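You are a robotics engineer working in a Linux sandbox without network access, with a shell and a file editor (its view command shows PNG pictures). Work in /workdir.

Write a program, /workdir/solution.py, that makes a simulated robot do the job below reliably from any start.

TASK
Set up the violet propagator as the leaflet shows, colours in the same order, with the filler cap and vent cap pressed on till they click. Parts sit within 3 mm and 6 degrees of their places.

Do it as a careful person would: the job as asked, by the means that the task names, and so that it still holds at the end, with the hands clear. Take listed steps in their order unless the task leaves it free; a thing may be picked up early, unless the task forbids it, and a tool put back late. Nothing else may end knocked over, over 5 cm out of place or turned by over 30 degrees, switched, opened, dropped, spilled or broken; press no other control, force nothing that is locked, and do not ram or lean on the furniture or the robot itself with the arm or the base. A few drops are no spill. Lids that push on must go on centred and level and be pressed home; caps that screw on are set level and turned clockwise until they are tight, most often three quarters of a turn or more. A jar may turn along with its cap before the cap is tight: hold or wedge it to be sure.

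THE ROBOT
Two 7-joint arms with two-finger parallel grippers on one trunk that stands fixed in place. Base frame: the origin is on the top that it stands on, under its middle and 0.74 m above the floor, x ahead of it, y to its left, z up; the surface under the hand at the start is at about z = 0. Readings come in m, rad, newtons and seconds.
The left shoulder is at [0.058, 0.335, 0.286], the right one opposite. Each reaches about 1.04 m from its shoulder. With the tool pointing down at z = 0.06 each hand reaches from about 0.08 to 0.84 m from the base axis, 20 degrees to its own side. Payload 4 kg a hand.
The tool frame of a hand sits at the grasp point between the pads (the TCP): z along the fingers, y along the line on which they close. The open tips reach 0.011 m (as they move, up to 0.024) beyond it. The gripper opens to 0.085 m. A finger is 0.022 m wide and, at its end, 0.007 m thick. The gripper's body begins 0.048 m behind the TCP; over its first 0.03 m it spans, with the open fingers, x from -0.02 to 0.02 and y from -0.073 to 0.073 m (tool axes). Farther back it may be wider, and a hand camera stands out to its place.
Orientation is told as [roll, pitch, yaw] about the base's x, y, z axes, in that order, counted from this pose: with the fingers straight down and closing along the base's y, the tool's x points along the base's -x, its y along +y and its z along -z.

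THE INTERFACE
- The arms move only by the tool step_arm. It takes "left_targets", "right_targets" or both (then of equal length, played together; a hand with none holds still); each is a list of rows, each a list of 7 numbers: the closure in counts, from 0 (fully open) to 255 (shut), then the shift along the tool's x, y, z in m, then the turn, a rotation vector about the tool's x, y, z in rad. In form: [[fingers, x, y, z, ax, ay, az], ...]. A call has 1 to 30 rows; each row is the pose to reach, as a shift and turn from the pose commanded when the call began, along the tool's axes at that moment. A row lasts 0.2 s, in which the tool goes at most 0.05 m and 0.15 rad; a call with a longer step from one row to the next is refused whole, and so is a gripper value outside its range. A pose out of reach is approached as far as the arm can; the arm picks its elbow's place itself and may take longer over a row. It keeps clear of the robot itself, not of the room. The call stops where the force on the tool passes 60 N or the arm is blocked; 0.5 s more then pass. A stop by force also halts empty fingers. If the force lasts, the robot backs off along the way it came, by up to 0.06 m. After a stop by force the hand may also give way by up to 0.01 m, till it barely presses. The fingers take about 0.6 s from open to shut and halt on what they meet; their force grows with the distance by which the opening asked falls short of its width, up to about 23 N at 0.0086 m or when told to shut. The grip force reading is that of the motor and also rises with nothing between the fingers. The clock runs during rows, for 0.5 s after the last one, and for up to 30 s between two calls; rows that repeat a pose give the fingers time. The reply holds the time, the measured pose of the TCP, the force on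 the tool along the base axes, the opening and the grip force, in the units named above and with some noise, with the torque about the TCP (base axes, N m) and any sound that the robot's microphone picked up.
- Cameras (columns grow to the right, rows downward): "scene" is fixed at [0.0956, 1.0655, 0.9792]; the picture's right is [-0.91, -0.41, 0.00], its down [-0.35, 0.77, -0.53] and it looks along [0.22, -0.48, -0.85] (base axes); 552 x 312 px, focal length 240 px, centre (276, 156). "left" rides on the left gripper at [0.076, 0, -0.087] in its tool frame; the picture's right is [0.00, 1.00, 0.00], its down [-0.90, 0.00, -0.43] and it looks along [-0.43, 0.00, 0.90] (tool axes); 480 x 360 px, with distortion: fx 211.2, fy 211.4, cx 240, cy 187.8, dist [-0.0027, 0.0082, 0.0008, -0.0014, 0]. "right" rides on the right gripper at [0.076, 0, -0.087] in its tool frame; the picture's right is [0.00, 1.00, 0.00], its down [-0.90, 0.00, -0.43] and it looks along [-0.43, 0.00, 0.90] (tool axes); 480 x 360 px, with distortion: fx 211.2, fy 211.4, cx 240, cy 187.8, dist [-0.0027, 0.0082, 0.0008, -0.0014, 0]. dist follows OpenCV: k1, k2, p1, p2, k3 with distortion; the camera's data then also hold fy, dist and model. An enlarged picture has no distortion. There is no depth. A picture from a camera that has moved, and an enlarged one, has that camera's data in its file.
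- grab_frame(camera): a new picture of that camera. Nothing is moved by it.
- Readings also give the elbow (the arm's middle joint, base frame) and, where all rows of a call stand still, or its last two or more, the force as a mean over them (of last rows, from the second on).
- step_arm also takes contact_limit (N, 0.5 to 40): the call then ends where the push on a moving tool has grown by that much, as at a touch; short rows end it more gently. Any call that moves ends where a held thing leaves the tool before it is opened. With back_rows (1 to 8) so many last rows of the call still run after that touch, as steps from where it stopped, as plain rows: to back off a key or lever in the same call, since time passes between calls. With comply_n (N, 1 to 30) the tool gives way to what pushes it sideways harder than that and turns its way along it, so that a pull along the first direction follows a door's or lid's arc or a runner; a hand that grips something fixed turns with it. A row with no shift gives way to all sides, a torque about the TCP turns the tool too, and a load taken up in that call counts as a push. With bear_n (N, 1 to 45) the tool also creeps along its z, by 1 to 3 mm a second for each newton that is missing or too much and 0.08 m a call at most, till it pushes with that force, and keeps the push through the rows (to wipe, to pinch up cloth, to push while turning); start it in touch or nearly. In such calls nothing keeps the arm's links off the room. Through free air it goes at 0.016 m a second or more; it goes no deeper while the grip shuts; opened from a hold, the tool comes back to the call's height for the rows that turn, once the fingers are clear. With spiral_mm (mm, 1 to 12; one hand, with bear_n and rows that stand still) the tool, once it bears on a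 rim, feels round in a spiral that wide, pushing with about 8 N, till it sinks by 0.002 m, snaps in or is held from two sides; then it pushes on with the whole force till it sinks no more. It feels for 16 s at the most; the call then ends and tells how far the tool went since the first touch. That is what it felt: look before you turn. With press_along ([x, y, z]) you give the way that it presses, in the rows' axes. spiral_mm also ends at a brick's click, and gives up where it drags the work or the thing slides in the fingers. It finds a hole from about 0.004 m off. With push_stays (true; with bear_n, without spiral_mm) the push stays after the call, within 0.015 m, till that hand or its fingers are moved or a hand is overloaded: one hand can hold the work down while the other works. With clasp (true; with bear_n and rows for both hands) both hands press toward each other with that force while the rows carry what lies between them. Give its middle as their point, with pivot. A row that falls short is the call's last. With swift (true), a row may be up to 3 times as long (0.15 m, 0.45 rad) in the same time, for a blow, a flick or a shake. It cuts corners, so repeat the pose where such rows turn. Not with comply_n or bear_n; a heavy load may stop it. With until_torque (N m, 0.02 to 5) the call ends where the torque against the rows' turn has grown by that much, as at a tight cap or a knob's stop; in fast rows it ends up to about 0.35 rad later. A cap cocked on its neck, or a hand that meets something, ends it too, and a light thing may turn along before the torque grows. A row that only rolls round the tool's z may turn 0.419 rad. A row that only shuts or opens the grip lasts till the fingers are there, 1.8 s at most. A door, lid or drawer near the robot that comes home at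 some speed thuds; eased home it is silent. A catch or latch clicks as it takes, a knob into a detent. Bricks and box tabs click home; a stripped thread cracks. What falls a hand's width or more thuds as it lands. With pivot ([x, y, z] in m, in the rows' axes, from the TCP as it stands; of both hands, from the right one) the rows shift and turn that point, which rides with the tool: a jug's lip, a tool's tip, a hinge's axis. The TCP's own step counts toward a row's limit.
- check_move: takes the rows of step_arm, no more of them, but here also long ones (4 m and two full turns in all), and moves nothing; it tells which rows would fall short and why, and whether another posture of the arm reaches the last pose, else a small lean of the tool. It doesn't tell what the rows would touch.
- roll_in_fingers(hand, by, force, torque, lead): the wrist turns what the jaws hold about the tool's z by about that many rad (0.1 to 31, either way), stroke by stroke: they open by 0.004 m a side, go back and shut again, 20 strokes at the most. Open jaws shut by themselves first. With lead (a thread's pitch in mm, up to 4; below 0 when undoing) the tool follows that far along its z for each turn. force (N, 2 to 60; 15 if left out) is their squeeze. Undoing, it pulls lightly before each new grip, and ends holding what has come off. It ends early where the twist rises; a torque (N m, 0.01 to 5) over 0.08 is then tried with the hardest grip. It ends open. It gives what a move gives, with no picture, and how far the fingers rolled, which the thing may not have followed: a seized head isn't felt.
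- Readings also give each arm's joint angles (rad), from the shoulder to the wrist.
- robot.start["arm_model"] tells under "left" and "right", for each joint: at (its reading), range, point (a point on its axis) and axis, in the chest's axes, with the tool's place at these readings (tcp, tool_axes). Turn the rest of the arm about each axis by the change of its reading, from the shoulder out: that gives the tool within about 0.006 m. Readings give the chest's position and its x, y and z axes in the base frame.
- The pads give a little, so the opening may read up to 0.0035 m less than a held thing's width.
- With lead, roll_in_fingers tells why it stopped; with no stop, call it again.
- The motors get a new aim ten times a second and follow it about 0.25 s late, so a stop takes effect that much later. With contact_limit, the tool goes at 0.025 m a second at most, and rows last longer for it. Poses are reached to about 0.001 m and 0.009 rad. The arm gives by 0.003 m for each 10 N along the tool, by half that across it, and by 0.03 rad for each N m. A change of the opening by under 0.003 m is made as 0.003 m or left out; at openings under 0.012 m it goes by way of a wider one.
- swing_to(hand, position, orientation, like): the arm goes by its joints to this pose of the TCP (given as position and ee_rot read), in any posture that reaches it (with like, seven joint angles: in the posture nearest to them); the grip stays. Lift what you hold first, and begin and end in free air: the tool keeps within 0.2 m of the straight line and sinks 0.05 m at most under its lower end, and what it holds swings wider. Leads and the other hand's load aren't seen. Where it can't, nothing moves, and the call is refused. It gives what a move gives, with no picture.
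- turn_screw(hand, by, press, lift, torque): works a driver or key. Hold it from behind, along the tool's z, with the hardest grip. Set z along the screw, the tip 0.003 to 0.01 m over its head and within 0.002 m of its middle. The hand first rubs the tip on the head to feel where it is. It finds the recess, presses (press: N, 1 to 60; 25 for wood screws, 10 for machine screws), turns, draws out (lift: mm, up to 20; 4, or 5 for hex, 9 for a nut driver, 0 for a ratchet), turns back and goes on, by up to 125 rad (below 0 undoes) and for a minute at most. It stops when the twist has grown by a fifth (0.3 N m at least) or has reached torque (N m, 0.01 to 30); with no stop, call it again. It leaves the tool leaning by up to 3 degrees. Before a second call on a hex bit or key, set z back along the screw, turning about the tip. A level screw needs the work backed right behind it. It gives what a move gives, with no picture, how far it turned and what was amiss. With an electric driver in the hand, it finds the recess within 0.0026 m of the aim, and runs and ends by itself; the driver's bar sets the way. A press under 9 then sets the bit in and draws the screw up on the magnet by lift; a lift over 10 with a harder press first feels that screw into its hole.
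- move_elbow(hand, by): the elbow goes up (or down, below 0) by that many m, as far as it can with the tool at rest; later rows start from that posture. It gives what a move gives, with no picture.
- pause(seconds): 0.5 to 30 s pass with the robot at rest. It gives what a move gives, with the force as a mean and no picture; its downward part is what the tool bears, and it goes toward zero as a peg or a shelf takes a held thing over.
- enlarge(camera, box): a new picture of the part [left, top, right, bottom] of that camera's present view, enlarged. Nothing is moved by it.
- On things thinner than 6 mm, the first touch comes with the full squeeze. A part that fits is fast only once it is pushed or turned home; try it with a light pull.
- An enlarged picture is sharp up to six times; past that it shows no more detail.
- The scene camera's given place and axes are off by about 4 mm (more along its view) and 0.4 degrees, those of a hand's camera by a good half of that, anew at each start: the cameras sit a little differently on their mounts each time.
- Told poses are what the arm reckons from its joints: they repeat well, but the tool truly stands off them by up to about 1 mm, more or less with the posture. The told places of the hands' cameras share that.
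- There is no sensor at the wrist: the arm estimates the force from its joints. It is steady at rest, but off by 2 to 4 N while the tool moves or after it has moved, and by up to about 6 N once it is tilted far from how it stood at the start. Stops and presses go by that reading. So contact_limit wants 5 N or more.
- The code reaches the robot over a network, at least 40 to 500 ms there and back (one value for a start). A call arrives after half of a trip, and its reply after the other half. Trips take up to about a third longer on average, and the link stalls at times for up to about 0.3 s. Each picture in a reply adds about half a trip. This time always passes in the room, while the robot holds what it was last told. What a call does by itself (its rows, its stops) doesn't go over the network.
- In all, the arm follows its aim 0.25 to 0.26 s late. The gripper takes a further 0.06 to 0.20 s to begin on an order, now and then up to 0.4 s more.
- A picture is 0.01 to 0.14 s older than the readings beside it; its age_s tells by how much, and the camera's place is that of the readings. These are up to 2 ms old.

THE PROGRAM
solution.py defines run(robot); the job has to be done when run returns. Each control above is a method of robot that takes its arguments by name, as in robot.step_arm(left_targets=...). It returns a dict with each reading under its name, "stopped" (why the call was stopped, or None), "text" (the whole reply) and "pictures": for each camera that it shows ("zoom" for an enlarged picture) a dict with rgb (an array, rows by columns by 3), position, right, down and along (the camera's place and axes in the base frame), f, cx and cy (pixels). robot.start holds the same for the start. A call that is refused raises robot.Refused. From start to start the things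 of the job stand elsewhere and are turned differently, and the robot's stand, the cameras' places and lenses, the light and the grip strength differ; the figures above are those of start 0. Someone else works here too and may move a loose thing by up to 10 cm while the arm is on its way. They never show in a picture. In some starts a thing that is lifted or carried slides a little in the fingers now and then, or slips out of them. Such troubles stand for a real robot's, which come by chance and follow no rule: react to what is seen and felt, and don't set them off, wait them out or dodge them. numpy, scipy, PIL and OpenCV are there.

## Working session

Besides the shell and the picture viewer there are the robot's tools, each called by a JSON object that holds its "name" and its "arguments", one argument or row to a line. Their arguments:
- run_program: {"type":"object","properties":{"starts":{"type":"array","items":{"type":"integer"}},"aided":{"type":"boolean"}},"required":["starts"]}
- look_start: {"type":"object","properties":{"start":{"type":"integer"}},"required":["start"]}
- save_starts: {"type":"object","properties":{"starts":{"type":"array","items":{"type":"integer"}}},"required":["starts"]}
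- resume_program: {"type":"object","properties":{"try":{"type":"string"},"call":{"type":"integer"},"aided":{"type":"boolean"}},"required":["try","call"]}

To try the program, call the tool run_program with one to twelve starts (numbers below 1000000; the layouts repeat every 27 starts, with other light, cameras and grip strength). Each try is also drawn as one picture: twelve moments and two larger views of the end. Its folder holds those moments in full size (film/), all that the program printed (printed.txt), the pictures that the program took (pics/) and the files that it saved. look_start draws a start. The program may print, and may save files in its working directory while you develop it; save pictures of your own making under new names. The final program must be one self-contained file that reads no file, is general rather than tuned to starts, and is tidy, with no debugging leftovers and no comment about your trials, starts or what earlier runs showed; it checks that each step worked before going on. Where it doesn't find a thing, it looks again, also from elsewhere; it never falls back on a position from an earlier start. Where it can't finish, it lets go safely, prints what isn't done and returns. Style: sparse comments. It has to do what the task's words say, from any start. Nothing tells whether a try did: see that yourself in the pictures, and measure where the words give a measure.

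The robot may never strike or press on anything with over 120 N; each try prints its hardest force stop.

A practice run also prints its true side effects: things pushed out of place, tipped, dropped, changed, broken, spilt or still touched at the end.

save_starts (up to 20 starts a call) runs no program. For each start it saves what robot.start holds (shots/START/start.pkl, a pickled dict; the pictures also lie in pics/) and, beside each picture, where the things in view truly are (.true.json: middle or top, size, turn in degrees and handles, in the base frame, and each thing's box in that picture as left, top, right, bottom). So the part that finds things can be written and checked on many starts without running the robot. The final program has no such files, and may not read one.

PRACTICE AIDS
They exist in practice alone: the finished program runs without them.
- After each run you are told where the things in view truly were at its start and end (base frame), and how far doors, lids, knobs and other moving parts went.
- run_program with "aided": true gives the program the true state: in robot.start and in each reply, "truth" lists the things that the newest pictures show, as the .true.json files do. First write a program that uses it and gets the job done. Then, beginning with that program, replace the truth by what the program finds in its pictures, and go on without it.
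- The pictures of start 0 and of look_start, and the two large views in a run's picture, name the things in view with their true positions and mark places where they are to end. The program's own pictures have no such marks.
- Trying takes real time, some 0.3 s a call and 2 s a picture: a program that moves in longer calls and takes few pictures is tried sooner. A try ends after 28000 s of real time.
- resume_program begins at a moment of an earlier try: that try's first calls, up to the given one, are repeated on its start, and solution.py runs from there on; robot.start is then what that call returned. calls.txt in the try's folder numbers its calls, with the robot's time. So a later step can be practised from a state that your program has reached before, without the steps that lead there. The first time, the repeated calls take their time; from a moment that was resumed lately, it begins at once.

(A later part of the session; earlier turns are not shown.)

```bash
cd /workdir; mkdir -p tools v; cat > tools/mont.py <<'E'
import sys, cv2, numpy as np
def mont(ims, cols, scale=1, labels=None):
    h=max(i.shape[0] for i in ims); w=max(i.shape[1] for i in ims)
    rows=(len(ims)+cols-1)//cols
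    out=np.zeros((rows*h,cols*w,3),np.uint8)
    for k,i in enumerate(ims):
        i=i.copy()
        if labels: cv2.putText(i,str(labels[k]),(3,14),0,0.5,(0,255,255),1)
        out[k//cols*h:k//cols*h+i.shape[0],k%cols*w:k%cols*w+i.shape[1]]=i
    if scale!=1: out=cv2.resize(out,None,fx=scale,fy=scale,interpolation=cv2.INTER_CUBIC if scale>1 else cv2.INTER_AREA)
    return out
if __name__=='__main__':
    out=sys.argv[1]; cols=int(sys.argv[2]); sc=float(sys.argv[3]); fs=sys.argv[4:]
    cv2.imwrite(out,mont([cv2.imread(f) for f in fs],cols,sc,[f[-22:-4] for f in fs]))
E
python3 tools/mont.py v/a.png 3 1 $(for i in 0 1 2 3 4 5 6 7 8 9 10 11; do echo shots/$i/pics/000_scene.png; done)
python3 - <<'E'
import json,glob,pickle
for s in range(39):
    try: st=pickle.load(open(f'shots/{s}/start.pkl','rb'))
    except: continue
    T={}
    for c in ('scene','left','right'):
        for t in json.load(open(f'shots/{s}/pics/000_{c}.true.json'))['things']: T[t['name']]=t
    print(s,'L',st['left_position'],'R',st['right_position'],'cam',st['pictures']['scene']['position'], st['chest position'])
    print('   ',' | '.join(f"{n.replace(' plant label','L').replace('propagator ','')} {t['centre'][0]:.2f},{t['centre'][1]:.2f},{t['yaw']:.0f}" for n,t in T.items()))
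E
```

```text
0 L [0.4293, 0.6182, 0.2873] R [0.3754, 0.019, 0.3459] cam [0.0956 1.0655 0.9792] [-0.0, 0.0001, 0.286]
    water trough 0.25,0.51,-179 | pot holder 0.46,0.79,-1 | pink pot 0.32,0.26,30 | pinkL 0.42,0.19,-99 | blue pot 0.63,0.16,-62 | blueL 0.43,0.27,-99 | yellow pot 0.31,0.35,-43 | yellowL 0.41,0.15,-99 | purple pot 0.20,0.35,-34 | purpleL 0.42,0.23,-99 | clear dome 0.25,0.96,-8 | filler cap 0.25,0.74,-116 | vent cap 0.41,0.69,-111 | leaflet 0.60,0.51,-94 | hanger hook 0.40,0.01,-90 | hook block 0.40,0.01,-90
1 L [0.433, 0.6152, 0.2827] R [0.3716, 0.0584, 0.3209] cam [-0.019  -0.181   0.7895] [-0.0, 0.0001, 0.286]
    water trough 0.44,0.39,-89 | pot holder 0.42,0.66,-179 | pink pot 0.17,0.44,70 | pinkL 0.40,0.10,-58 | blue pot 0.27,0.04,159 | blueL 0.36,0.17,-58 | yellow pot 0.24,0.15,-20 | yellowL 0.42,0.07,-58 | purple pot 0.28,0.23,18 | purpleL 0.38,0.14,-58 | clear dome 0.27,0.80,-176 | filler cap 0.31,0.52,129 | vent cap 0.33,0.36,165 | label stand 0.39,0.12,-58 | hanger hook 0.40,-0.18,-90 | leaflet 0.62,0.33,-90
2 L [0.4337, 0.453, 0.2772] R [0.3753, 0.0172, 0.2889] cam [0.0737 1.0058 1.0139] [0.0, -0.0002, 0.2859]
    water trough 0.44,0.36,-88 | pot holder 0.35,0.60,-2 | pink pot 0.32,0.23,95 | pinkL 0.40,0.02,-73 | blue pot 0.25,0.10,22 | blueL 0.38,0.10,-73 | yellow pot 0.18,0.37,140 | yellowL 0.41,-0.01,-73 | purple pot 0.24,0.19,-176 | purpleL 0.39,0.06,-73 | clear dome 0.51,0.77,167 | filler cap 0.15,0.26,77 | vent cap 0.27,0.32,-1 | leaflet 0.64,0.41,-91 | label stand 0.40,0.04,-73 | hanger hook 0.40,-0.18,-90
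3 L [0.4577, 0.5971, 0.2756] R [0.377, 0.0098, 0.3413] cam [-0.2428  1.1767  0.7372] [-0.0, 0.0, 0.2858]
    water trough 0.45,0.53,-92 | pot holder 0.31,0.78,3 | pink pot 0.30,0.36,122 | pinkL 0.47,0.24,-101 | blue pot 0.15,0.50,-107 | blueL 0.48,0.32,-101 | yellow pot 0.32,0.23,-28 | yellowL 0.46,0.20,-101 | purple pot 0.17,0.31,47 | purpleL 0.47,0.28,-101 | clear dome 0.31,0.97,170 | filler cap 0.18,0.61,5 | vent cap 0.34,0.60,-96 | leaflet 0.64,0.56,-90 | hanger hook 0.40,0.01,-90 | hook block 0.40,0.01,-90
4 L [0.4363, 0.6127, 0.2979] R [0.3757, 0.0195, 0.3008] cam [-0.4084  1.2236  0.798 ] [0.0001, -0.0, 0.2857]
    water trough 0.31,0.65,-90 | pot holder 0.22,0.92,3 | pink pot 0.15,0.38,88 | pinkL 0.33,0.30,-81 | blue pot 0.47,0.32,-23 | blueL 0.32,0.38,-81 | yellow pot 0.15,0.65,-4 | yellowL 0.34,0.26,-81 | purple pot 0.20,0.29,-63 | purpleL 0.33,0.34,-81 | clear dome 0.17,1.09,167 | filler cap 0.19,0.82,47 | vent cap 0.01,0.66,63 | leaflet 0.49,0.61,-89 | hanger hook 0.29,0.12,-90 | hook block 0.29,0.12,-90
5 L [0.4959, 0.5619, 0.2786] R [0.3685, 0.0738, 0.3318] cam [-0.2829  1.3251  0.8357] [0.0, 0.0002, 0.2858]
    water trough 0.34,0.66,-90 | pot holder 0.33,0.92,2 | pink pot 0.17,0.59,-63 | pinkL 0.28,0.30,-86 | blue pot 0.17,0.31,-9 | blueL 0.27,0.38,-86 | yellow pot 0.18,0.39,166 | yellowL 0.28,0.26,-86 | purple pot 0.00,0.48,131 | purpleL 0.27,0.34,-86 | clear dome 0.29,1.10,-13 | filler cap 0.08,0.66,-139 | vent cap 0.21,0.51,15 | leaflet 0.54,0.62,-90 | hanger hook 0.29,0.12,-90 | hook block 0.29,0.12,-90
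6 L [0.4713, 0.2694, 0.3469] R [0.5036, -0.2038, 0.2739] cam [-0.2518 -0.3149  0.8045] [0.0, -0.0001, 0.2859]
    water trough 0.39,0.19,-86 | pot holder 0.27,0.47,14 | pink pot 0.10,0.21,37 | pinkL 0.40,-0.14,-117 | blue pot 0.13,-0.11,104 | blueL 0.44,-0.07,-117 | yellow pot 0.25,0.13,-50 | yellowL 0.38,-0.18,-117 | purple pot 0.21,-0.06,121 | purpleL 0.42,-0.11,-117 | clear dome 0.34,0.66,177 | filler cap 0.16,0.01,-49 | vent cap 0.30,-0.05,-47 | leaflet 0.58,0.20,-90 | label stand 0.41,-0.12,-117 | hanger hook 0.34,-0.34,-90
7 L [0.4406, 0.6154, 0.3001] R [0.3713, 0.062, 0.306] cam [-0.1996  1.2205  0.9312] [-0.0001, 0.0001, 0.2856]
    water trough 0.44,0.56,-91 | pot holder 0.21,0.71,55 | pink pot 0.28,0.32,88 | pinkL 0.43,0.27,-83 | blue pot 0.56,0.22,35 | blueL 0.42,0.35,-83 | yellow pot 0.15,0.26,55 | yellowL 0.43,0.23,-83 | purple pot 0.30,0.22,-61 | purpleL 0.42,0.31,-83 | clear dome 0.48,1.02,7 | filler cap 0.17,0.38,-101 | vent cap 0.32,0.46,109 | hanger hook 0.40,0.01,-90 | leaflet 0.63,0.53,-93 | hook block 0.40,0.01,-90
8 L [0.373, 0.4441, 0.3212] R [0.3738, 0.0444, 0.263] cam [-0.2262 -0.2463  0.7394] [0.0, 0.0001, 0.2857]
    water trough 0.40,0.31,-89 | pot holder 0.30,0.55,0 | pink pot 0.20,-0.03,77 | pinkL 0.45,-0.03,-106 | blue pot 0.17,0.22,-178 | blueL 0.47,0.05,-106 | yellow pot 0.26,0.31,118 | yellowL 0.43,-0.07,-106 | purple pot 0.30,0.03,143 | purpleL 0.46,0.01,-106 | clear dome 0.25,0.73,19 | filler cap 0.29,0.16,-81 | vent cap 0.23,0.44,76 | label stand 0.45,-0.01,-106 | leaflet 0.59,0.31,-89 | hanger hook 0.34,-0.23,-90
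9 L [0.4944, 0.5675, 0.2604] R [0.3767, 0.0084, 0.2834] cam [-0.154   1.3135  0.8617] [0.0, 0.0, 0.2858]
    water trough 0.33,0.65,-94 | pot holder 0.19,0.92,-4 | pink pot 0.17,0.33,-63 | pinkL 0.36,0.34,-78 | blue pot 0.19,0.43,-157 | blueL 0.34,0.42,-78 | yellow pot 0.47,0.34,-173 | yellowL 0.37,0.30,-78 | purple pot 0.23,0.23,-176 | purpleL 0.35,0.38,-78 | clear dome 0.37,1.08,8 | filler cap 0.14,0.59,-100 | vent cap 0.19,0.52,164 | leaflet 0.54,0.65,-90 | hanger hook 0.29,0.12,-90 | perch ring 0.26,-0.04,-90
10 L [0.4183, 0.5905, 0.2637] R [0.3758, 0.0036, 0.354] cam [-0.2067  1.2079  0.7785] [-0.0001, 0.0, 0.2858]
    water trough 0.34,0.53,-89 | pot holder 0.31,0.84,0 | pink pot 0.22,0.55,-76 | pinkL 0.25,0.24,-67 | blue pot 0.37,0.09,27 | blueL 0.22,0.31,-67 | yellow pot 0.25,0.12,-167 | yellowL 0.26,0.20,-67 | purple pot 0.14,0.42,83 | purpleL 0.23,0.27,-67 | clear dome 0.22,0.97,-179 | filler cap 0.14,0.56,-176 | vent cap 0.05,0.75,113 | leaflet 0.53,0.55,-90 | hanger hook 0.29,0.01,-90 | hook block 0.29,0.01,-90
11 L [0.4336, 0.6147, 0.2825] R [0.3727, 0.0523, 0.2521] cam [-0.0196  0.9001  1.1511] [0.0001, 0.0, 0.2858]
    water trough 0.28,0.53,-4 | pot holder 0.28,0.83,7 | pink pot 0.30,0.31,-143 | pinkL 0.39,0.27,-83 | blue pot 0.25,0.16,-48 | blueL 0.38,0.35,-83 | yellow pot 0.25,0.41,-60 | yellowL 0.40,0.23,-83 | purple pot 0.45,0.17,176 | purpleL 0.39,0.31,-83 | clear dome 0.34,1.05,-172 | filler cap 0.27,0.67,-144 | vent cap 0.36,0.67,52 | hanger hook 0.34,0.07,-90 | leaflet 0.58,0.60,-90 | hook block 0.34,0.07,-90
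12 L [0.3766, -0.0034, 0.2706] R [0.3623, -0.2843, 0.3433] cam [-1.0859 -0.2286  1.1296] [-0.0001, 0.0002, 0.2857]
    water trough 0.32,0.06,-134 | pot holder 0.46,0.27,-41 | pink pot -0.04,-0.10,-160 | blue pot 0.05,-0.15,-90 | yellow pot 0.21,-0.40,105 | purple pot -0.02,-0.24,132 | clear dome 0.63,0.30,-46 | filler cap 0.17,0.06,-91 | vent cap 0.26,0.22,-15 | leaflet 0.43,-0.14,-140 | label stand 0.12,-0.19,-138
13 L [0.4295, 0.4739, 0.2852] R [0.3714, 0.0605, 0.2569] cam [-0.084  -0.0928  0.9678] [-0.0001, 0.0, 0.2859]
    water trough 0.45,0.33,-90 | pot holder 0.36,0.63,1 | pink pot 0.23,0.21,-86 | pinkL 0.40,-0.00,-89 | blue pot 0.10,0.03,-89 | blueL 0.40,0.08,-89 | yellow pot 0.27,0.13,39 | yellowL 0.40,-0.04,-89 | purple pot 0.29,0.04,-30 | purpleL 0.40,0.04,-89 | clear dome 0.47,0.80,-11 | filler cap 0.29,0.43,-55 | vent cap 0.32,0.34,-101 | label stand 0.40,0.02,-89 | leaflet 0.64,0.32,-88 | hanger hook 0.40,-0.18,-90
14 L [0.0622, 0.6764, 0.3132] R [0.3743, 0.037, 0.3063] cam [-0.354  -0.4389  0.9689] [0.0002, -0.0001, 0.2858]
    water trough 0.22,0.56,-166 | pot holder 0.28,0.92,-3 | pink pot 0.21,0.23,-48 | pinkL 0.32,0.34,-76 | blue pot 0.17,0.41,-1 | blueL 0.30,0.42,-76 | yellow pot 0.41,0.26,130 | yellowL 0.33,0.30,-76 | purple pot 0.20,0.34,-18 | purpleL 0.31,0.38,-76 | clear dome 0.36,1.06,5 | filler cap 0.27,0.72,-76 | vent cap 0.12,0.73,-110 | hanger hook 0.29,0.12,-90 | hook block 0.29,0.12,-90 | perch ring 0.26,-0.04,-90
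15 L [0.4638, 0.2831, 0.317] R [0.4425, -0.1258, 0.3059] cam [-0.1617 -0.3468  0.7883] [0.0001, 0.0001, 0.2858]
    water trough 0.45,0.15,-91 | pot holder 0.36,0.41,-2 | pink pot 0.22,0.01,165 | pinkL 0.45,-0.15,-82 | blue pot 0.36,-0.23,5 | blueL 0.43,-0.07,-82 | yellow pot 0.33,0.22,-173 | yellowL 0.45,-0.19,-82 | purple pot 0.53,-0.16,53 | purpleL 0.44,-0.11,-82 | clear dome 0.33,0.60,-3 | filler cap 0.25,0.17,13 | vent cap 0.15,0.22,-169 | label stand 0.44,-0.13,-82 | leaflet 0.63,0.16,-90 | hanger hook 0.40,-0.39,-90
16 L [0.0687, 0.8053, 0.2875] R [0.3693, 0.0713, 0.3427] cam [0.0698 1.189  0.8727] [0.0, -0.0, 0.2858]
    water trough 0.45,0.55,-92 | pot holder 0.33,0.80,2 | pink pot 0.28,0.69,131 | pinkL 0.47,0.20,-119 | blue pot 0.31,0.32,-146 | blueL 0.51,0.27,-119 | yellow pot 0.31,0.43,-79 | yellowL 0.45,0.17,-119 | purple pot 0.58,0.20,162 | purpleL 0.49,0.24,-119 | clear dome 0.30,0.98,8 | filler cap 0.15,0.65,10 | vent cap 0.20,0.48,75 | hanger hook 0.40,0.01,-90 | hook block 0.40,0.01,-90 | ant moat 0.28,0.01,-90
17 L [0.4032, 0.3653, 0.3504] R [0.4484, -0.1031, 0.2758] cam [-0.0818 -0.3217  0.7643] [0.0002, -0.0, 0.2858]
    water trough 0.43,0.24,-85 | pot holder 0.34,0.54,6 | pink pot 0.17,-0.09,130 | pinkL 0.44,-0.06,-81 | blue pot 0.19,0.08,100 | blueL 0.43,0.02,-81 | yellow pot 0.54,-0.12,129 | yellowL 0.45,-0.10,-81 | purple pot 0.26,0.21,-9 | purpleL 0.43,-0.02,-81 | clear dome 0.35,0.74,14 | filler cap 0.26,0.28,20 | vent cap 0.28,0.36,-158 | label stand 0.44,-0.04,-81 | hanger hook 0.40,-0.28,-90 | hook block 0.40,-0.28,-90
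18 L [0.1672, 0.6622, 0.3149] R [0.4516, 0.0866, 0.2533] cam [-0.0687 -0.4049  0.3839] [0.0001, 0.0001, 0.2857]
    water trough 0.35,0.59,-89 | pot holder 0.26,0.85,-3 | pink pot 0.16,0.57,-37 | pinkL 0.28,0.26,-65 | blue pot 0.21,0.41,-27 | blueL 0.25,0.33,-65 | yellow pot 0.14,0.26,-68 | yellowL 0.30,0.22,-65 | purple pot 0.43,0.22,-37 | purpleL 0.26,0.29,-65 | clear dome 0.36,1.03,10 | filler cap 0.25,0.56,-47 | vent cap 0.08,0.61,-14 | hanger hook 0.29,0.07,-90 | hook block 0.29,0.07,-90 | label stand 0.27,0.28,-65
19 L [0.4357, 0.5127, 0.3267] R [0.3701, 0.0665, 0.3289] cam [-0.1422  1.1473  0.9432] [-0.0001, -0.0001, 0.2858]
    water trough 0.39,0.58,-88 | pot holder 0.29,0.83,2 | pink pot 0.22,0.47,-179 | pinkL 0.41,0.29,-105 | blue pot 0.33,0.24,177 | blueL 0.43,0.36,-105 | yellow pot 0.23,0.72,168 | yellowL 0.40,0.25,-105 | purple pot 0.47,0.15,177 | purpleL 0.42,0.33,-105 | clear dome 0.17,1.03,15 | filler cap 0.26,0.59,-160 | vent cap 0.23,0.54,95 | hanger hook 0.34,0.07,-90 | leaflet 0.59,0.57,-92 | hook block 0.34,0.07,-90
20 L [0.4319, 0.5474, 0.289] R [0.3747, 0.0254, 0.2953] cam [ 0.0657 -0.1439  0.9033] [0.0001, 0.0001, 0.2858]
    water trough 0.45,0.54,-87 | pot holder 0.33,0.83,8 | pink pot 0.17,0.25,116 | pinkL 0.48,0.20,-95 | blue pot 0.33,0.38,155 | blueL 0.49,0.28,-95 | yellow pot 0.23,0.36,128 | yellowL 0.48,0.16,-95 | purple pot 0.32,0.28,-120 | purpleL 0.49,0.24,-95 | clear dome 0.30,0.98,2 | filler cap 0.33,0.71,180 | vent cap 0.27,0.53,-73 | hanger hook 0.40,0.01,-90 | leaflet 0.64,0.54,-90 | hook block 0.40,0.01,-90
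21 L [0.4886, 0.2386, 0.2787] R [0.4477, -0.1064, 0.2571] cam [-0.1775 -0.3456  0.8282] [-0.0, 0.0002, 0.286]
    water trough 0.45,0.14,-92 | pot holder 0.36,0.39,1 | pink pot 0.62,-0.19,-68 | pinkL 0.47,-0.14,-60 | blue pot 0.24,-0.17,61 | blueL 0.43,-0.07,-60 | yellow pot 0.22,0.09,107 | yellowL 0.49,-0.18,-60 | purple pot 0.17,-0.07,-150 | purpleL 0.45,-0.11,-60 | clear dome 0.32,0.59,157 | filler cap 0.34,0.07,-72 | vent cap 0.31,0.19,53 | label stand 0.46,-0.12,-60 | leaflet 0.63,0.15,-90 | hanger hook 0.40,-0.39,-90
22 L [0.0648, 0.8015, 0.2807] R [0.3739, 0.0436, 0.2549] cam [-0.2068  0.1099  0.9586] [-0.0, -0.0, 0.2859]
    water trough 0.38,0.58,-88 | pot holder 0.32,0.86,-1 | pink pot 0.11,0.62,137 | pinkL 0.52,0.32,-110 | blue pot 0.24,0.58,-20 | blueL 0.55,0.40,-110 | yellow pot 0.21,0.21,12 | yellowL 0.50,0.29,-110 | purple pot 0.15,0.49,126 | purpleL 0.53,0.36,-110 | clear dome 0.27,1.01,-173 | filler cap 0.20,0.74,158 | vent cap 0.27,0.44,-164 | hanger hook 0.34,0.07,-90 | hook block 0.34,0.07,-90 | ant moat 0.23,0.07,-90
23 L [0.0691, 0.8058, 0.2961] R [0.3763, 0.0025, 0.2746] cam [-0.3573 -0.3221  1.1511] [0.0002, 0.0, 0.2859]
    water trough 0.34,0.55,-89 | pot holder 0.36,0.84,-7 | pink pot 0.18,0.50,156 | pinkL 0.33,0.26,-75 | blue pot 0.20,0.40,-101 | blueL 0.31,0.34,-75 | yellow pot 0.18,0.29,-13 | yellowL 0.34,0.22,-75 | purple pot 0.31,0.09,16 | purpleL 0.32,0.30,-75 | clear dome 0.37,1.00,4 | filler cap 0.09,0.52,-21 | vent cap 0.10,0.64,35 | hanger hook 0.29,0.01,-90 | hook block 0.29,0.01,-90 | ant moat 0.18,0.01,-90
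24 L [0.4707, 0.5548, 0.3233] R [0.3763, 0.0145, 0.3415] cam [-0.03   -0.143   0.9189] [0.0, 0.0002, 0.2857]
    water trough 0.35,0.55,-87 | pot holder 0.22,0.81,-176 | pink pot 0.23,0.33,11 | pinkL 0.31,0.24,-95 | blue pot 0.04,0.23,3 | blueL 0.32,0.32,-95 | yellow pot 0.19,0.20,101 | yellowL 0.31,0.20,-95 | purple pot 0.43,0.25,164 | purpleL 0.31,0.28,-95 | clear dome 0.17,1.01,-27 | vent cap 0.19,0.53,25 | leaflet 0.53,0.55,-90 | hanger hook 0.29,0.01,-90 | hook block 0.29,0.01,-90 | ant moat 0.18,0.01,-90
25 L [0.4446, 0.5072, 0.2869] R [0.3744, 0.0379, 0.3455] cam [-0.3325 -0.2606  0.705 ] [-0.0001, -0.0001, 0.2859]
    water trough 0.44,0.35,-94 | pot holder 0.16,0.51,-179 | pink pot 0.21,0.34,-11 | pinkL 0.48,0.03,-106 | blue pot 0.42,-0.09,-33 | blueL 0.50,0.11,-106 | yellow pot 0.26,0.10,34 | yellowL 0.47,-0.00,-106 | purple pot 0.22,-0.02,90 | purpleL 0.49,0.07,-106 | clear dome 0.33,0.77,-162 | filler cap 0.19,0.19,-119 | vent cap 0.32,0.21,59 | leaflet 0.63,0.37,-90 | label stand 0.48,0.05,-106 | hanger hook 0.40,-0.18,-90
27 L [0.4014, 0.4815, 0.3258] R [0.3727, 0.049, 0.2832] cam [0.0024 1.2157 0.8062] [0.0, 0.0001, 0.2859]
    water trough 0.25,0.51,-179 | pot holder 0.46,0.79,-1 | pink pot 0.32,0.26,30 | pinkL 0.42,0.19,-99 | blue pot 0.63,0.16,-62 | blueL 0.43,0.27,-99 | yellow pot 0.31,0.35,-43 | yellowL 0.41,0.15,-99 | purple pot 0.20,0.35,-34 | purpleL 0.42,0.23,-99 | clear dome 0.25,0.96,-8 | filler cap 0.25,0.74,-116 | vent cap 0.41,0.69,-111 | hanger hook 0.40,0.01,-90 | hook block 0.40,0.01,-90 | ant moat 0.28,0.01,-90
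28 L [0.4141, 0.4715, 0.3418] R [0.3761, 0.0147, 0.3308] cam [ 0.0558 -0.2123  0.7918] [0.0001, 0.0, 0.2858]
    water trough 0.44,0.39,-89 | pot holder 0.42,0.66,-179 | pink pot 0.17,0.44,70 | pinkL 0.40,0.10,-58 | blue pot 0.27,0.04,159 | blueL 0.36,0.17,-58 | yellow pot 0.24,0.15,-20 | yellowL 0.42,0.07,-58 | purple pot 0.28,0.23,18 | purpleL 0.38,0.14,-58 | clear dome 0.27,0.80,-176 | filler cap 0.31,0.52,129 | vent cap 0.33,0.36,165 | label stand 0.39,0.12,-58 | hanger hook 0.40,-0.18,-90 | leaflet 0.62,0.33,-90
29 L [0.4138, 0.6297, 0.3316] R [0.3738, 0.0419, 0.348] cam [-0.2765 -0.3577  1.1832] [0.0001, 0.0001, 0.2858]
    water trough 0.44,0.36,-88 | pot holder 0.35,0.60,-2 | pink pot 0.32,0.23,95 | pinkL 0.40,0.02,-73 | blue pot 0.25,0.10,22 | blueL 0.38,0.10,-73 | yellow pot 0.18,0.37,140 | yellowL 0.41,-0.01,-73 | purple pot 0.24,0.19,-176 | purpleL 0.39,0.06,-73 | clear dome 0.51,0.77,167 | filler cap 0.15,0.26,77 | vent cap 0.27,0.32,-1 | label stand 0.40,0.04,-73 | hanger hook 0.40,-0.18,-90 | leaflet 0.64,0.41,-91
30 L [0.0706, 0.8055, 0.2764] R [0.3762, 0.0097, 0.3381] cam [-0.1012 -0.0364  0.9136] [0.0, -0.0, 0.2858]
    water trough 0.45,0.53,-92 | pot holder 0.31,0.78,3 | pink pot 0.30,0.36,122 | pinkL 0.47,0.24,-101 | blue pot 0.15,0.50,-107 | blueL 0.48,0.32,-101 | yellow pot 0.32,0.23,-28 | yellowL 0.46,0.20,-101 | purple pot 0.17,0.31,47 | purpleL 0.47,0.28,-101 | clear dome 0.31,0.97,170 | filler cap 0.18,0.61,5 | vent cap 0.34,0.60,-96 | hanger hook 0.40,0.01,-90 | hook block 0.40,0.01,-90 | ant moat 0.28,0.01,-90
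31 L [0.4245, 0.6211, 0.307] R [0.3764, 0.0058, 0.2988] cam [-0.3755  1.1108  0.9261] [-0.0, 0.0, 0.286]
    water trough 0.31,0.65,-90 | pot holder 0.22,0.92,3 | pink pot 0.15,0.38,88 | pinkL 0.33,0.30,-81 | blue pot 0.47,0.32,-23 | blueL 0.32,0.38,-81 | yellow pot 0.15,0.65,-4 | yellowL 0.34,0.26,-81 | purple pot 0.20,0.29,-63 | purpleL 0.33,0.34,-81 | clear dome 0.17,1.09,167 | filler cap 0.19,0.82,47 | vent cap 0.01,0.66,63 | leaflet 0.49,0.61,-89 | hanger hook 0.29,0.12,-90 | perch ring 0.26,-0.04,-90
32 L [0.4304, 0.4461, 0.3058] R [0.3738, 0.0434, 0.2652] cam [-0.0598  0.8806  1.2039] [0.0002, 0.0001, 0.2859]
    water trough 0.34,0.66,-90 | pot holder 0.33,0.92,2 | pink pot 0.17,0.59,-63 | pinkL 0.28,0.30,-86 | blue pot 0.17,0.31,-9 | blueL 0.27,0.38,-86 | yellow pot 0.18,0.39,166 | yellowL 0.28,0.26,-86 | purple pot 0.00,0.48,131 | purpleL 0.27,0.34,-86 | clear dome 0.29,1.10,-13 | filler cap 0.08,0.66,-139 | vent cap 0.21,0.51,15 | hanger hook 0.29,0.12,-90 | hook block 0.29,0.12,-90 | perch ring 0.26,-0.04,-90
33 L [0.469, 0.2752, 0.26] R [0.4425, -0.1259, 0.2678] cam [-0.1626 -0.1852  0.9481] [-0.0, 0.0001, 0.2857]
    water trough 0.39,0.19,-86 | pot holder 0.27,0.47,14 | pink pot 0.10,0.21,37 | pinkL 0.40,-0.14,-117 | blue pot 0.13,-0.11,104 | blueL 0.44,-0.07,-117 | yellow pot 0.25,0.13,-50 | yellowL 0.38,-0.18,-117 | purple pot 0.21,-0.06,121 | purpleL 0.42,-0.11,-117 | clear dome 0.34,0.66,177 | filler cap 0.16,0.01,-49 | vent cap 0.30,-0.05,-47 | leaflet 0.58,0.20,-90 | label stand 0.41,-0.12,-117 | hanger hook 0.34,-0.34,-90
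34 L [0.4501, 0.6026, 0.2577] R [0.3697, 0.0715, 0.331] cam [-0.1319  1.2097  0.9776] [-0.0, 0.0002, 0.2859]
    water trough 0.44,0.56,-91 | pot holder 0.21,0.71,55 | pink pot 0.28,0.32,88 | pinkL 0.43,0.27,-83 | blue pot 0.56,0.22,35 | blueL 0.42,0.35,-83 | yellow pot 0.15,0.26,55 | yellowL 0.43,0.23,-83 | purple pot 0.30,0.22,-61 | purpleL 0.42,0.31,-83 | clear dome 0.48,1.02,7 | filler cap 0.17,0.38,-101 | vent cap 0.32,0.46,109 | leaflet 0.63,0.53,-93 | hanger hook 0.40,0.01,-90 | hook block 0.40,0.01,-90
35 L [0.3774, 0.5766, 0.3258] R [0.3753, 0.0274, 0.3406] cam [-0.0239 -0.3175  0.7888] [-0.0001, 0.0003, 0.2858]
    water trough 0.40,0.31,-89 | pot holder 0.30,0.55,0 | pink pot 0.20,-0.03,77 | pinkL 0.45,-0.03,-106 | blue pot 0.17,0.22,-178 | blueL 0.47,0.05,-106 | yellow pot 0.26,0.31,118 | yellowL 0.43,-0.07,-106 | purple pot 0.30,0.03,143 | purpleL 0.46,0.01,-106 | clear dome 0.25,0.73,19 | filler cap 0.29,0.16,-81 | vent cap 0.23,0.44,76 | label stand 0.45,-0.01,-106 | hanger hook 0.34,-0.23,-90 | leaflet 0.59,0.31,-89
36 L [0.0648, 0.8013, 0.2863] R [0.3707, 0.0664, 0.3355] cam [-0.0653 -0.1737  0.8058] [-0.0, 0.0002, 0.2858]
    water trough 0.33,0.65,-94 | pot holder 0.19,0.92,-4 | pink pot 0.17,0.33,-63 | pinkL 0.36,0.34,-79 | blue pot 0.19,0.43,-157 | blueL 0.34,0.42,-79 | yellow pot 0.47,0.34,-174 | yellowL 0.37,0.30,-79 | purple pot 0.23,0.23,-176 | purpleL 0.35,0.38,-79 | clear dome 0.37,1.08,8 | filler cap 0.14,0.59,-100 | vent cap 0.19,0.52,164 | hanger hook 0.29,0.12,-90 | hook block 0.29,0.12,-90 | perch ring 0.26,-0.04,-90
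37 L [0.4851, 0.5746, 0.2604] R [0.3692, 0.0723, 0.3479] cam [-0.0915  1.1433  0.8636] [0.0, 0.0, 0.286]
    water trough 0.34,0.53,-89 | pot holder 0.31,0.84,0 | pink pot 0.22,0.55,-76 | pinkL 0.25,0.24,-67 | blue pot 0.37,0.09,27 | blueL 0.22,0.31,-67 | yellow pot 0.25,0.12,-167 | yellowL 0.26,0.20,-67 | purple pot 0.14,0.42,83 | purpleL 0.23,0.27,-67 | clear dome 0.22,0.97,-179 | filler cap 0.14,0.56,-176 | vent cap 0.05,0.75,113 | leaflet 0.53,0.55,-90 | hanger hook 0.29,0.01,-90 | hook block 0.29,0.01,-90
38 L [0.4691, 0.4973, 0.3362] R [0.3723, 0.0528, 0.2708] cam [-0.1     1.1765  0.9814] [0.0, 0.0001, 0.2858]
    water trough 0.28,0.53,-4 | pot holder 0.28,0.83,7 | pink pot 0.30,0.31,-143 | pinkL 0.39,0.27,-83 | blue pot 0.25,0.16,-48 | blueL 0.38,0.35,-83 | yellow pot 0.25,0.41,-60 | yellowL 0.40,0.23,-83 | purple pot 0.45,0.17,176 | purpleL 0.39,0.31,-83 | clear dome 0.34,1.05,-172 | filler cap 0.27,0.67,-144 | vent cap 0.36,0.67,52 | hanger hook 0.34,0.07,-90 | hook block 0.34,0.07,-90 | leaflet 0.58,0.60,-90
```

View /workdir/v/a.png

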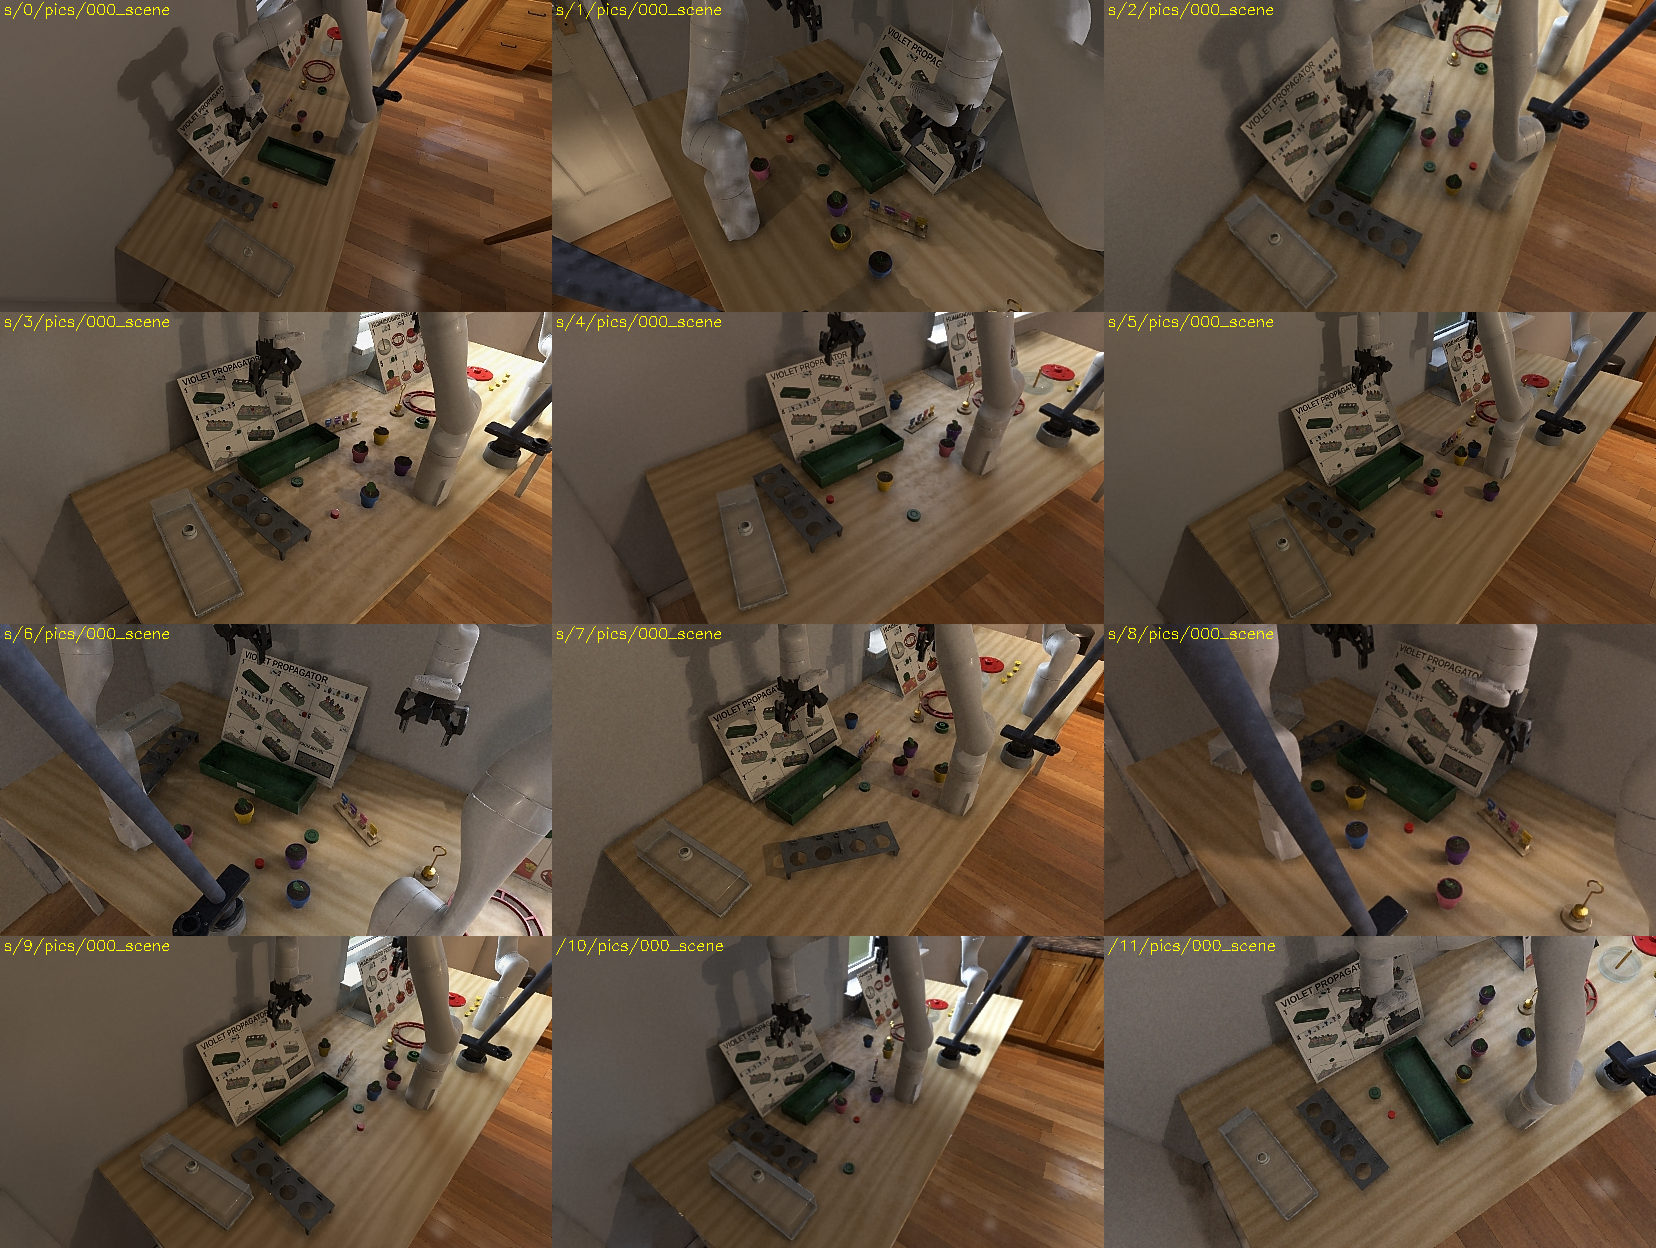

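```bash
cd /workdir; python3 tools/mont.py v/a.png 3 1 $(for i in 12 13 14 15 16 17 18 19 20 21 22 23 24 25; do echo shots/$i/pics/000_scene.png; done)
```

```text
(no output)
```

View /workdir/v/a.png

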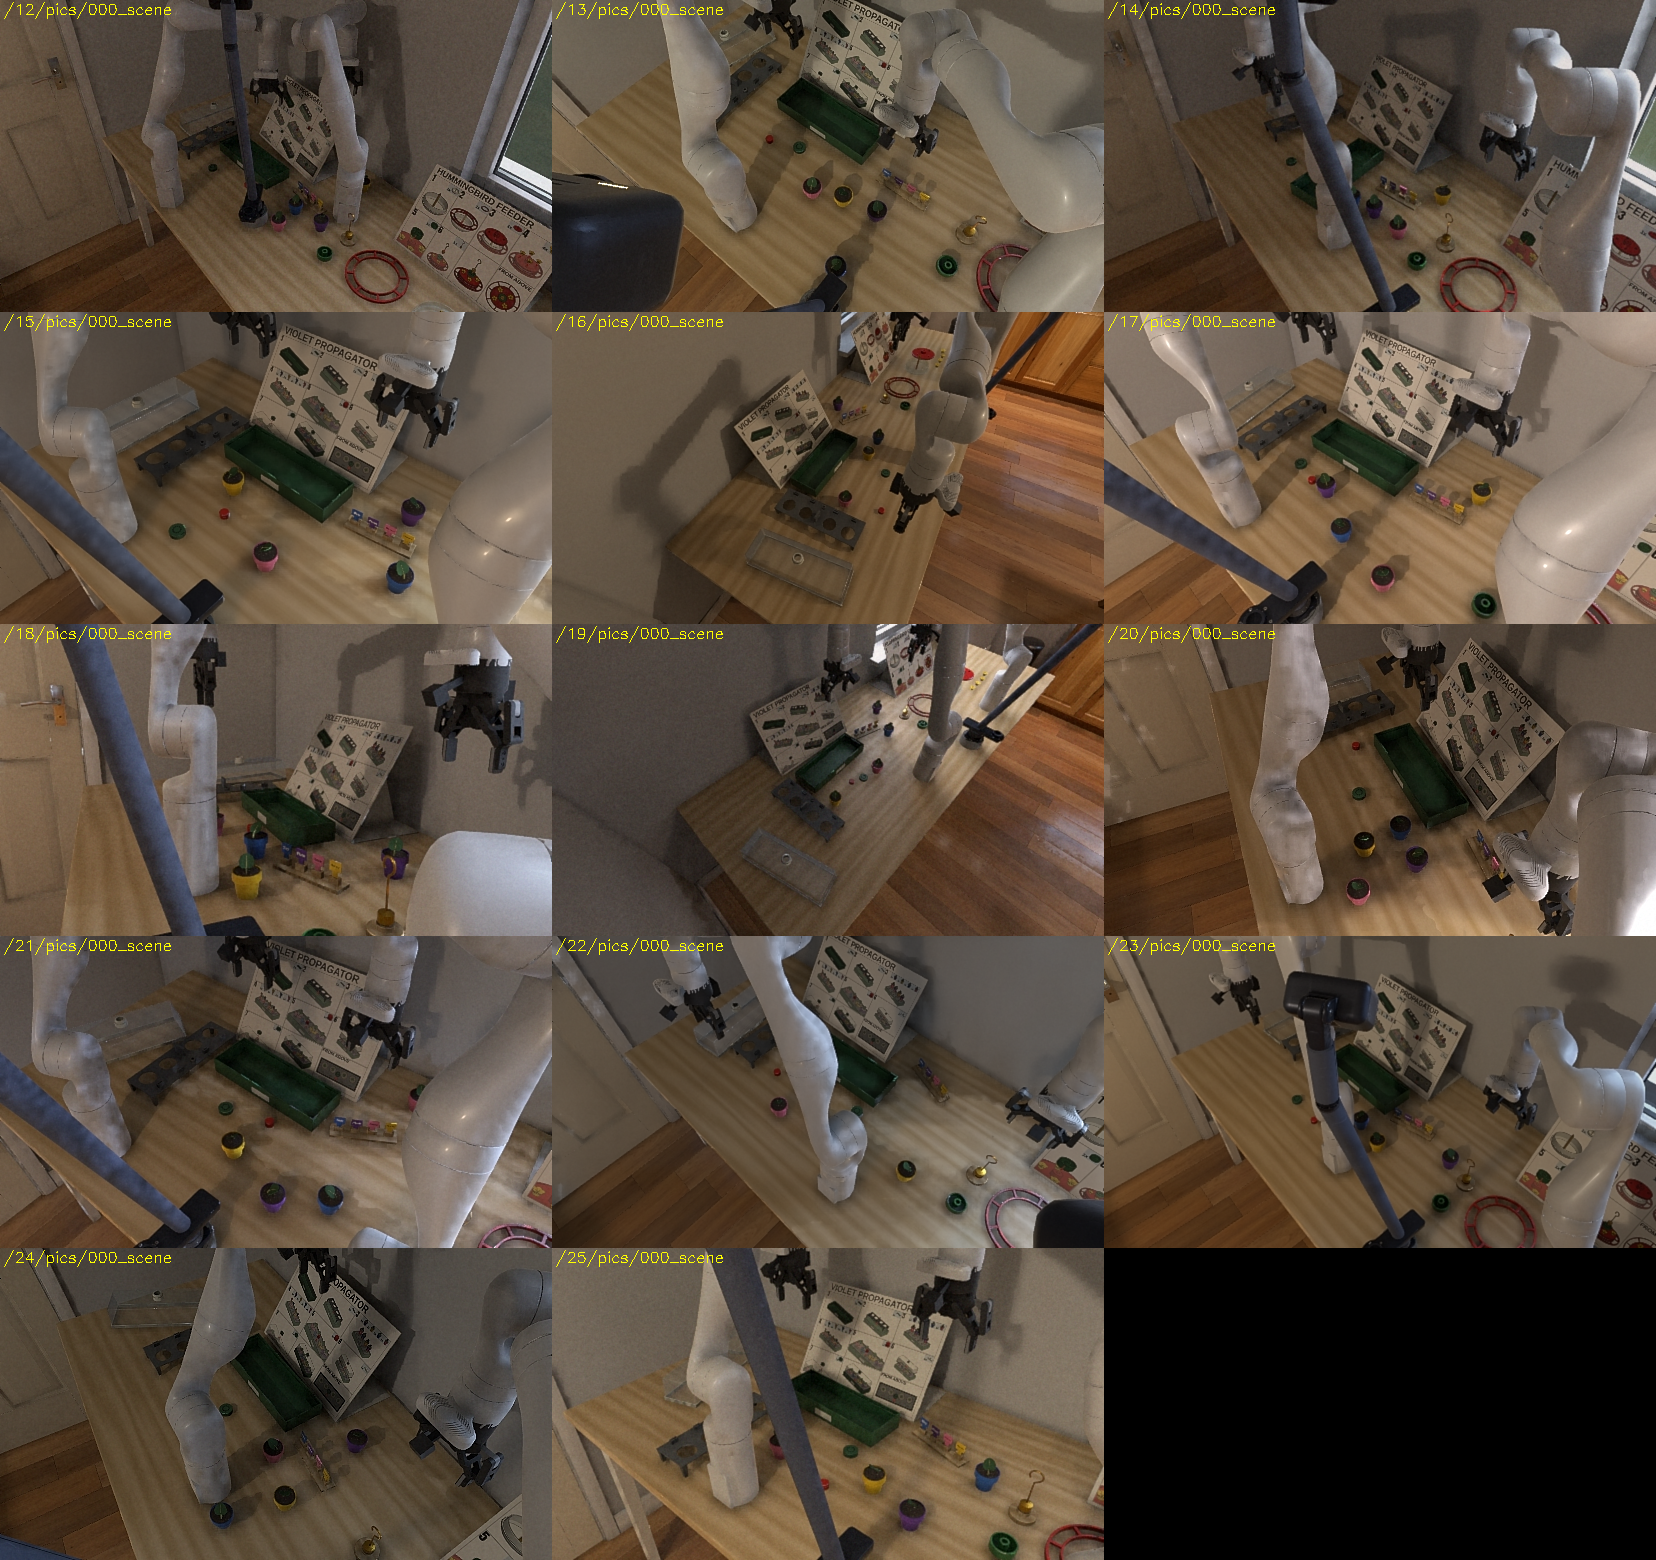

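{"name": "look_start", "arguments": {
  "start": 12
}}

```text
t: 0.0
left_position: [0.3766, -0.0034, 0.2706]
left_ee_rot: [0.0, 0.0, 0.0]
left_wrist_force: [0.0, 0.0, 0.0]
left_wrist_torque: [0.0, 0.0, 0.0]
left_gripper_width: 0.0853
left_grip_force: 0.1
left_joint angles: [0.663, 0.401, -0.216, 1.482, 0.087, 1.267, 2.253]
left_elbow: [0.192, 0.2342, 0.6739]
right_position: [0.3623, -0.2843, 0.3433]
right_ee_rot: [-0.002, -0.004, 0.0]
right_wrist_force: [0.0, 0.0, 0.0]
right_wrist_torque: [0.0, 0.0, 0.0]
right_gripper_width: 0.0853
right_grip_force: 0.1
right_joint angles: [-1.679, -0.347, -1.361, 1.728, -0.34, 1.491, -2.784]
right_elbow: [0.0659, -0.18, 0.6788]
chest position: [-0.0001, 0.0002, 0.2857]
chest axes: [[1.0, 0.0, 0.0], [0.0, 1.0, 0.0], [0.0, 0.0, 1.0]]
pictures: runs/003_start12/pics/000_scene.png, runs/003_start12/pics/000_right.png, runs/003_start12/pics/000_left.png
```

```bash
cd /workdir; cat > tools/lib0.py <<'E'
import numpy as np, cv2, pickle
from scipy.spatial.transform import Rotation as Rot
R0=np.diag([-1.,1,-1])
def ori(yaw=0,pitch=0,roll=0): return Rot.from_euler('xyz',[roll,pitch,yaw]).as_matrix()@R0
class B:
    def __init__(s,robot):
        s.r=robot; s.last=robot.start; s.grip={'left':0,'right':0}; s.n=0
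        s.truth={}
        s.upd(robot.start)
    def upd(s,r):
        if 'left_position' in r: s.last=r
        for t in (r.get('truth') or []): s.truth[t['name']]=t
        return r
    def pose(s,h):
        return np.array(s.last[h+'_position']), Rot.from_euler('xyz',s.last[h+'_ee_rot']).as_matrix()@R0
    def move(s,h,p,R=None,grip=None,v=0.04,w=0.12,**k):
        if grip is not None: s.grip[h]=grip
        while True:
            p0,Ra=s.pose(h)
            if R is None: R=Ra
            d=Ra.T@(np.array(p)-p0); rv=Rot.from_matrix(Ra.T@R).as_rotvec()
            n=max(1,int(np.ceil(max(np.linalg.norm(d)/v,np.linalg.norm(rv)/w))))
            rows=[[s.grip[h],*(d*i/n),*(rv*i/n)] for i in range(1,min(n,30)+1)]
            r=s.upd(s.r.step_arm(**{h+'_targets':[[float(x) for x in q] for q in rows]},**k))
            if r['stopped']: print('stopped',r['stopped'])
            if n<=30 or r['stopped']: return r
    def save(s,name,pic):
        cv2.imwrite(name+'.png',pic['rgb'][...,::-1]); pickle.dump(pic,open(name+'.pkl','wb'))
    def shot(s,cam,name,box=None):
        r=s.r.grab_frame(camera=cam) if box is None else s.r.enlarge(camera=cam,box=box)
        s.upd(r)
        pic=r['pictures'][cam if box is None else 'zoom']; s.save(name,pic); return pic
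E
cat tools/lib0.py > solution.py; cat >> solution.py <<'E'
def run(robot):
    b=B(robot)
    T=b.truth
    print(T.keys())
    L=np.array(T['propagator leaflet']['centre'])
    r=b.move('left',[L[0]-0.2,L[1],0.27],ori(0,-0.5))
    print(r.keys(), r['pictures'].keys()); print(r['text'])
    b.shot('left','leaf')
    p=b.shot('left','leafz',[60,0,420,270]); print({k:(v if k!='rgb' else v.shape) for k,v in p.items()})
    for i,x in enumerate((60,180,300)):
        for j,y in enumerate((0,90,180)):
            p=b.shot('left',f'leafz{i}{j}',[x,y,x+120,y+90])
    print({k:(v if k!='rgb' else v.shape) for k,v in p.items()})
    r=robot.grab_frame(camera='left'); print(r.keys(), r['text'])
    p=b.shot('scene','sc',[0,0,276,156]); print({k:(v if k!='rgb' else v.shape) for k,v in p.items()})
E
```

```text
(no output)
```

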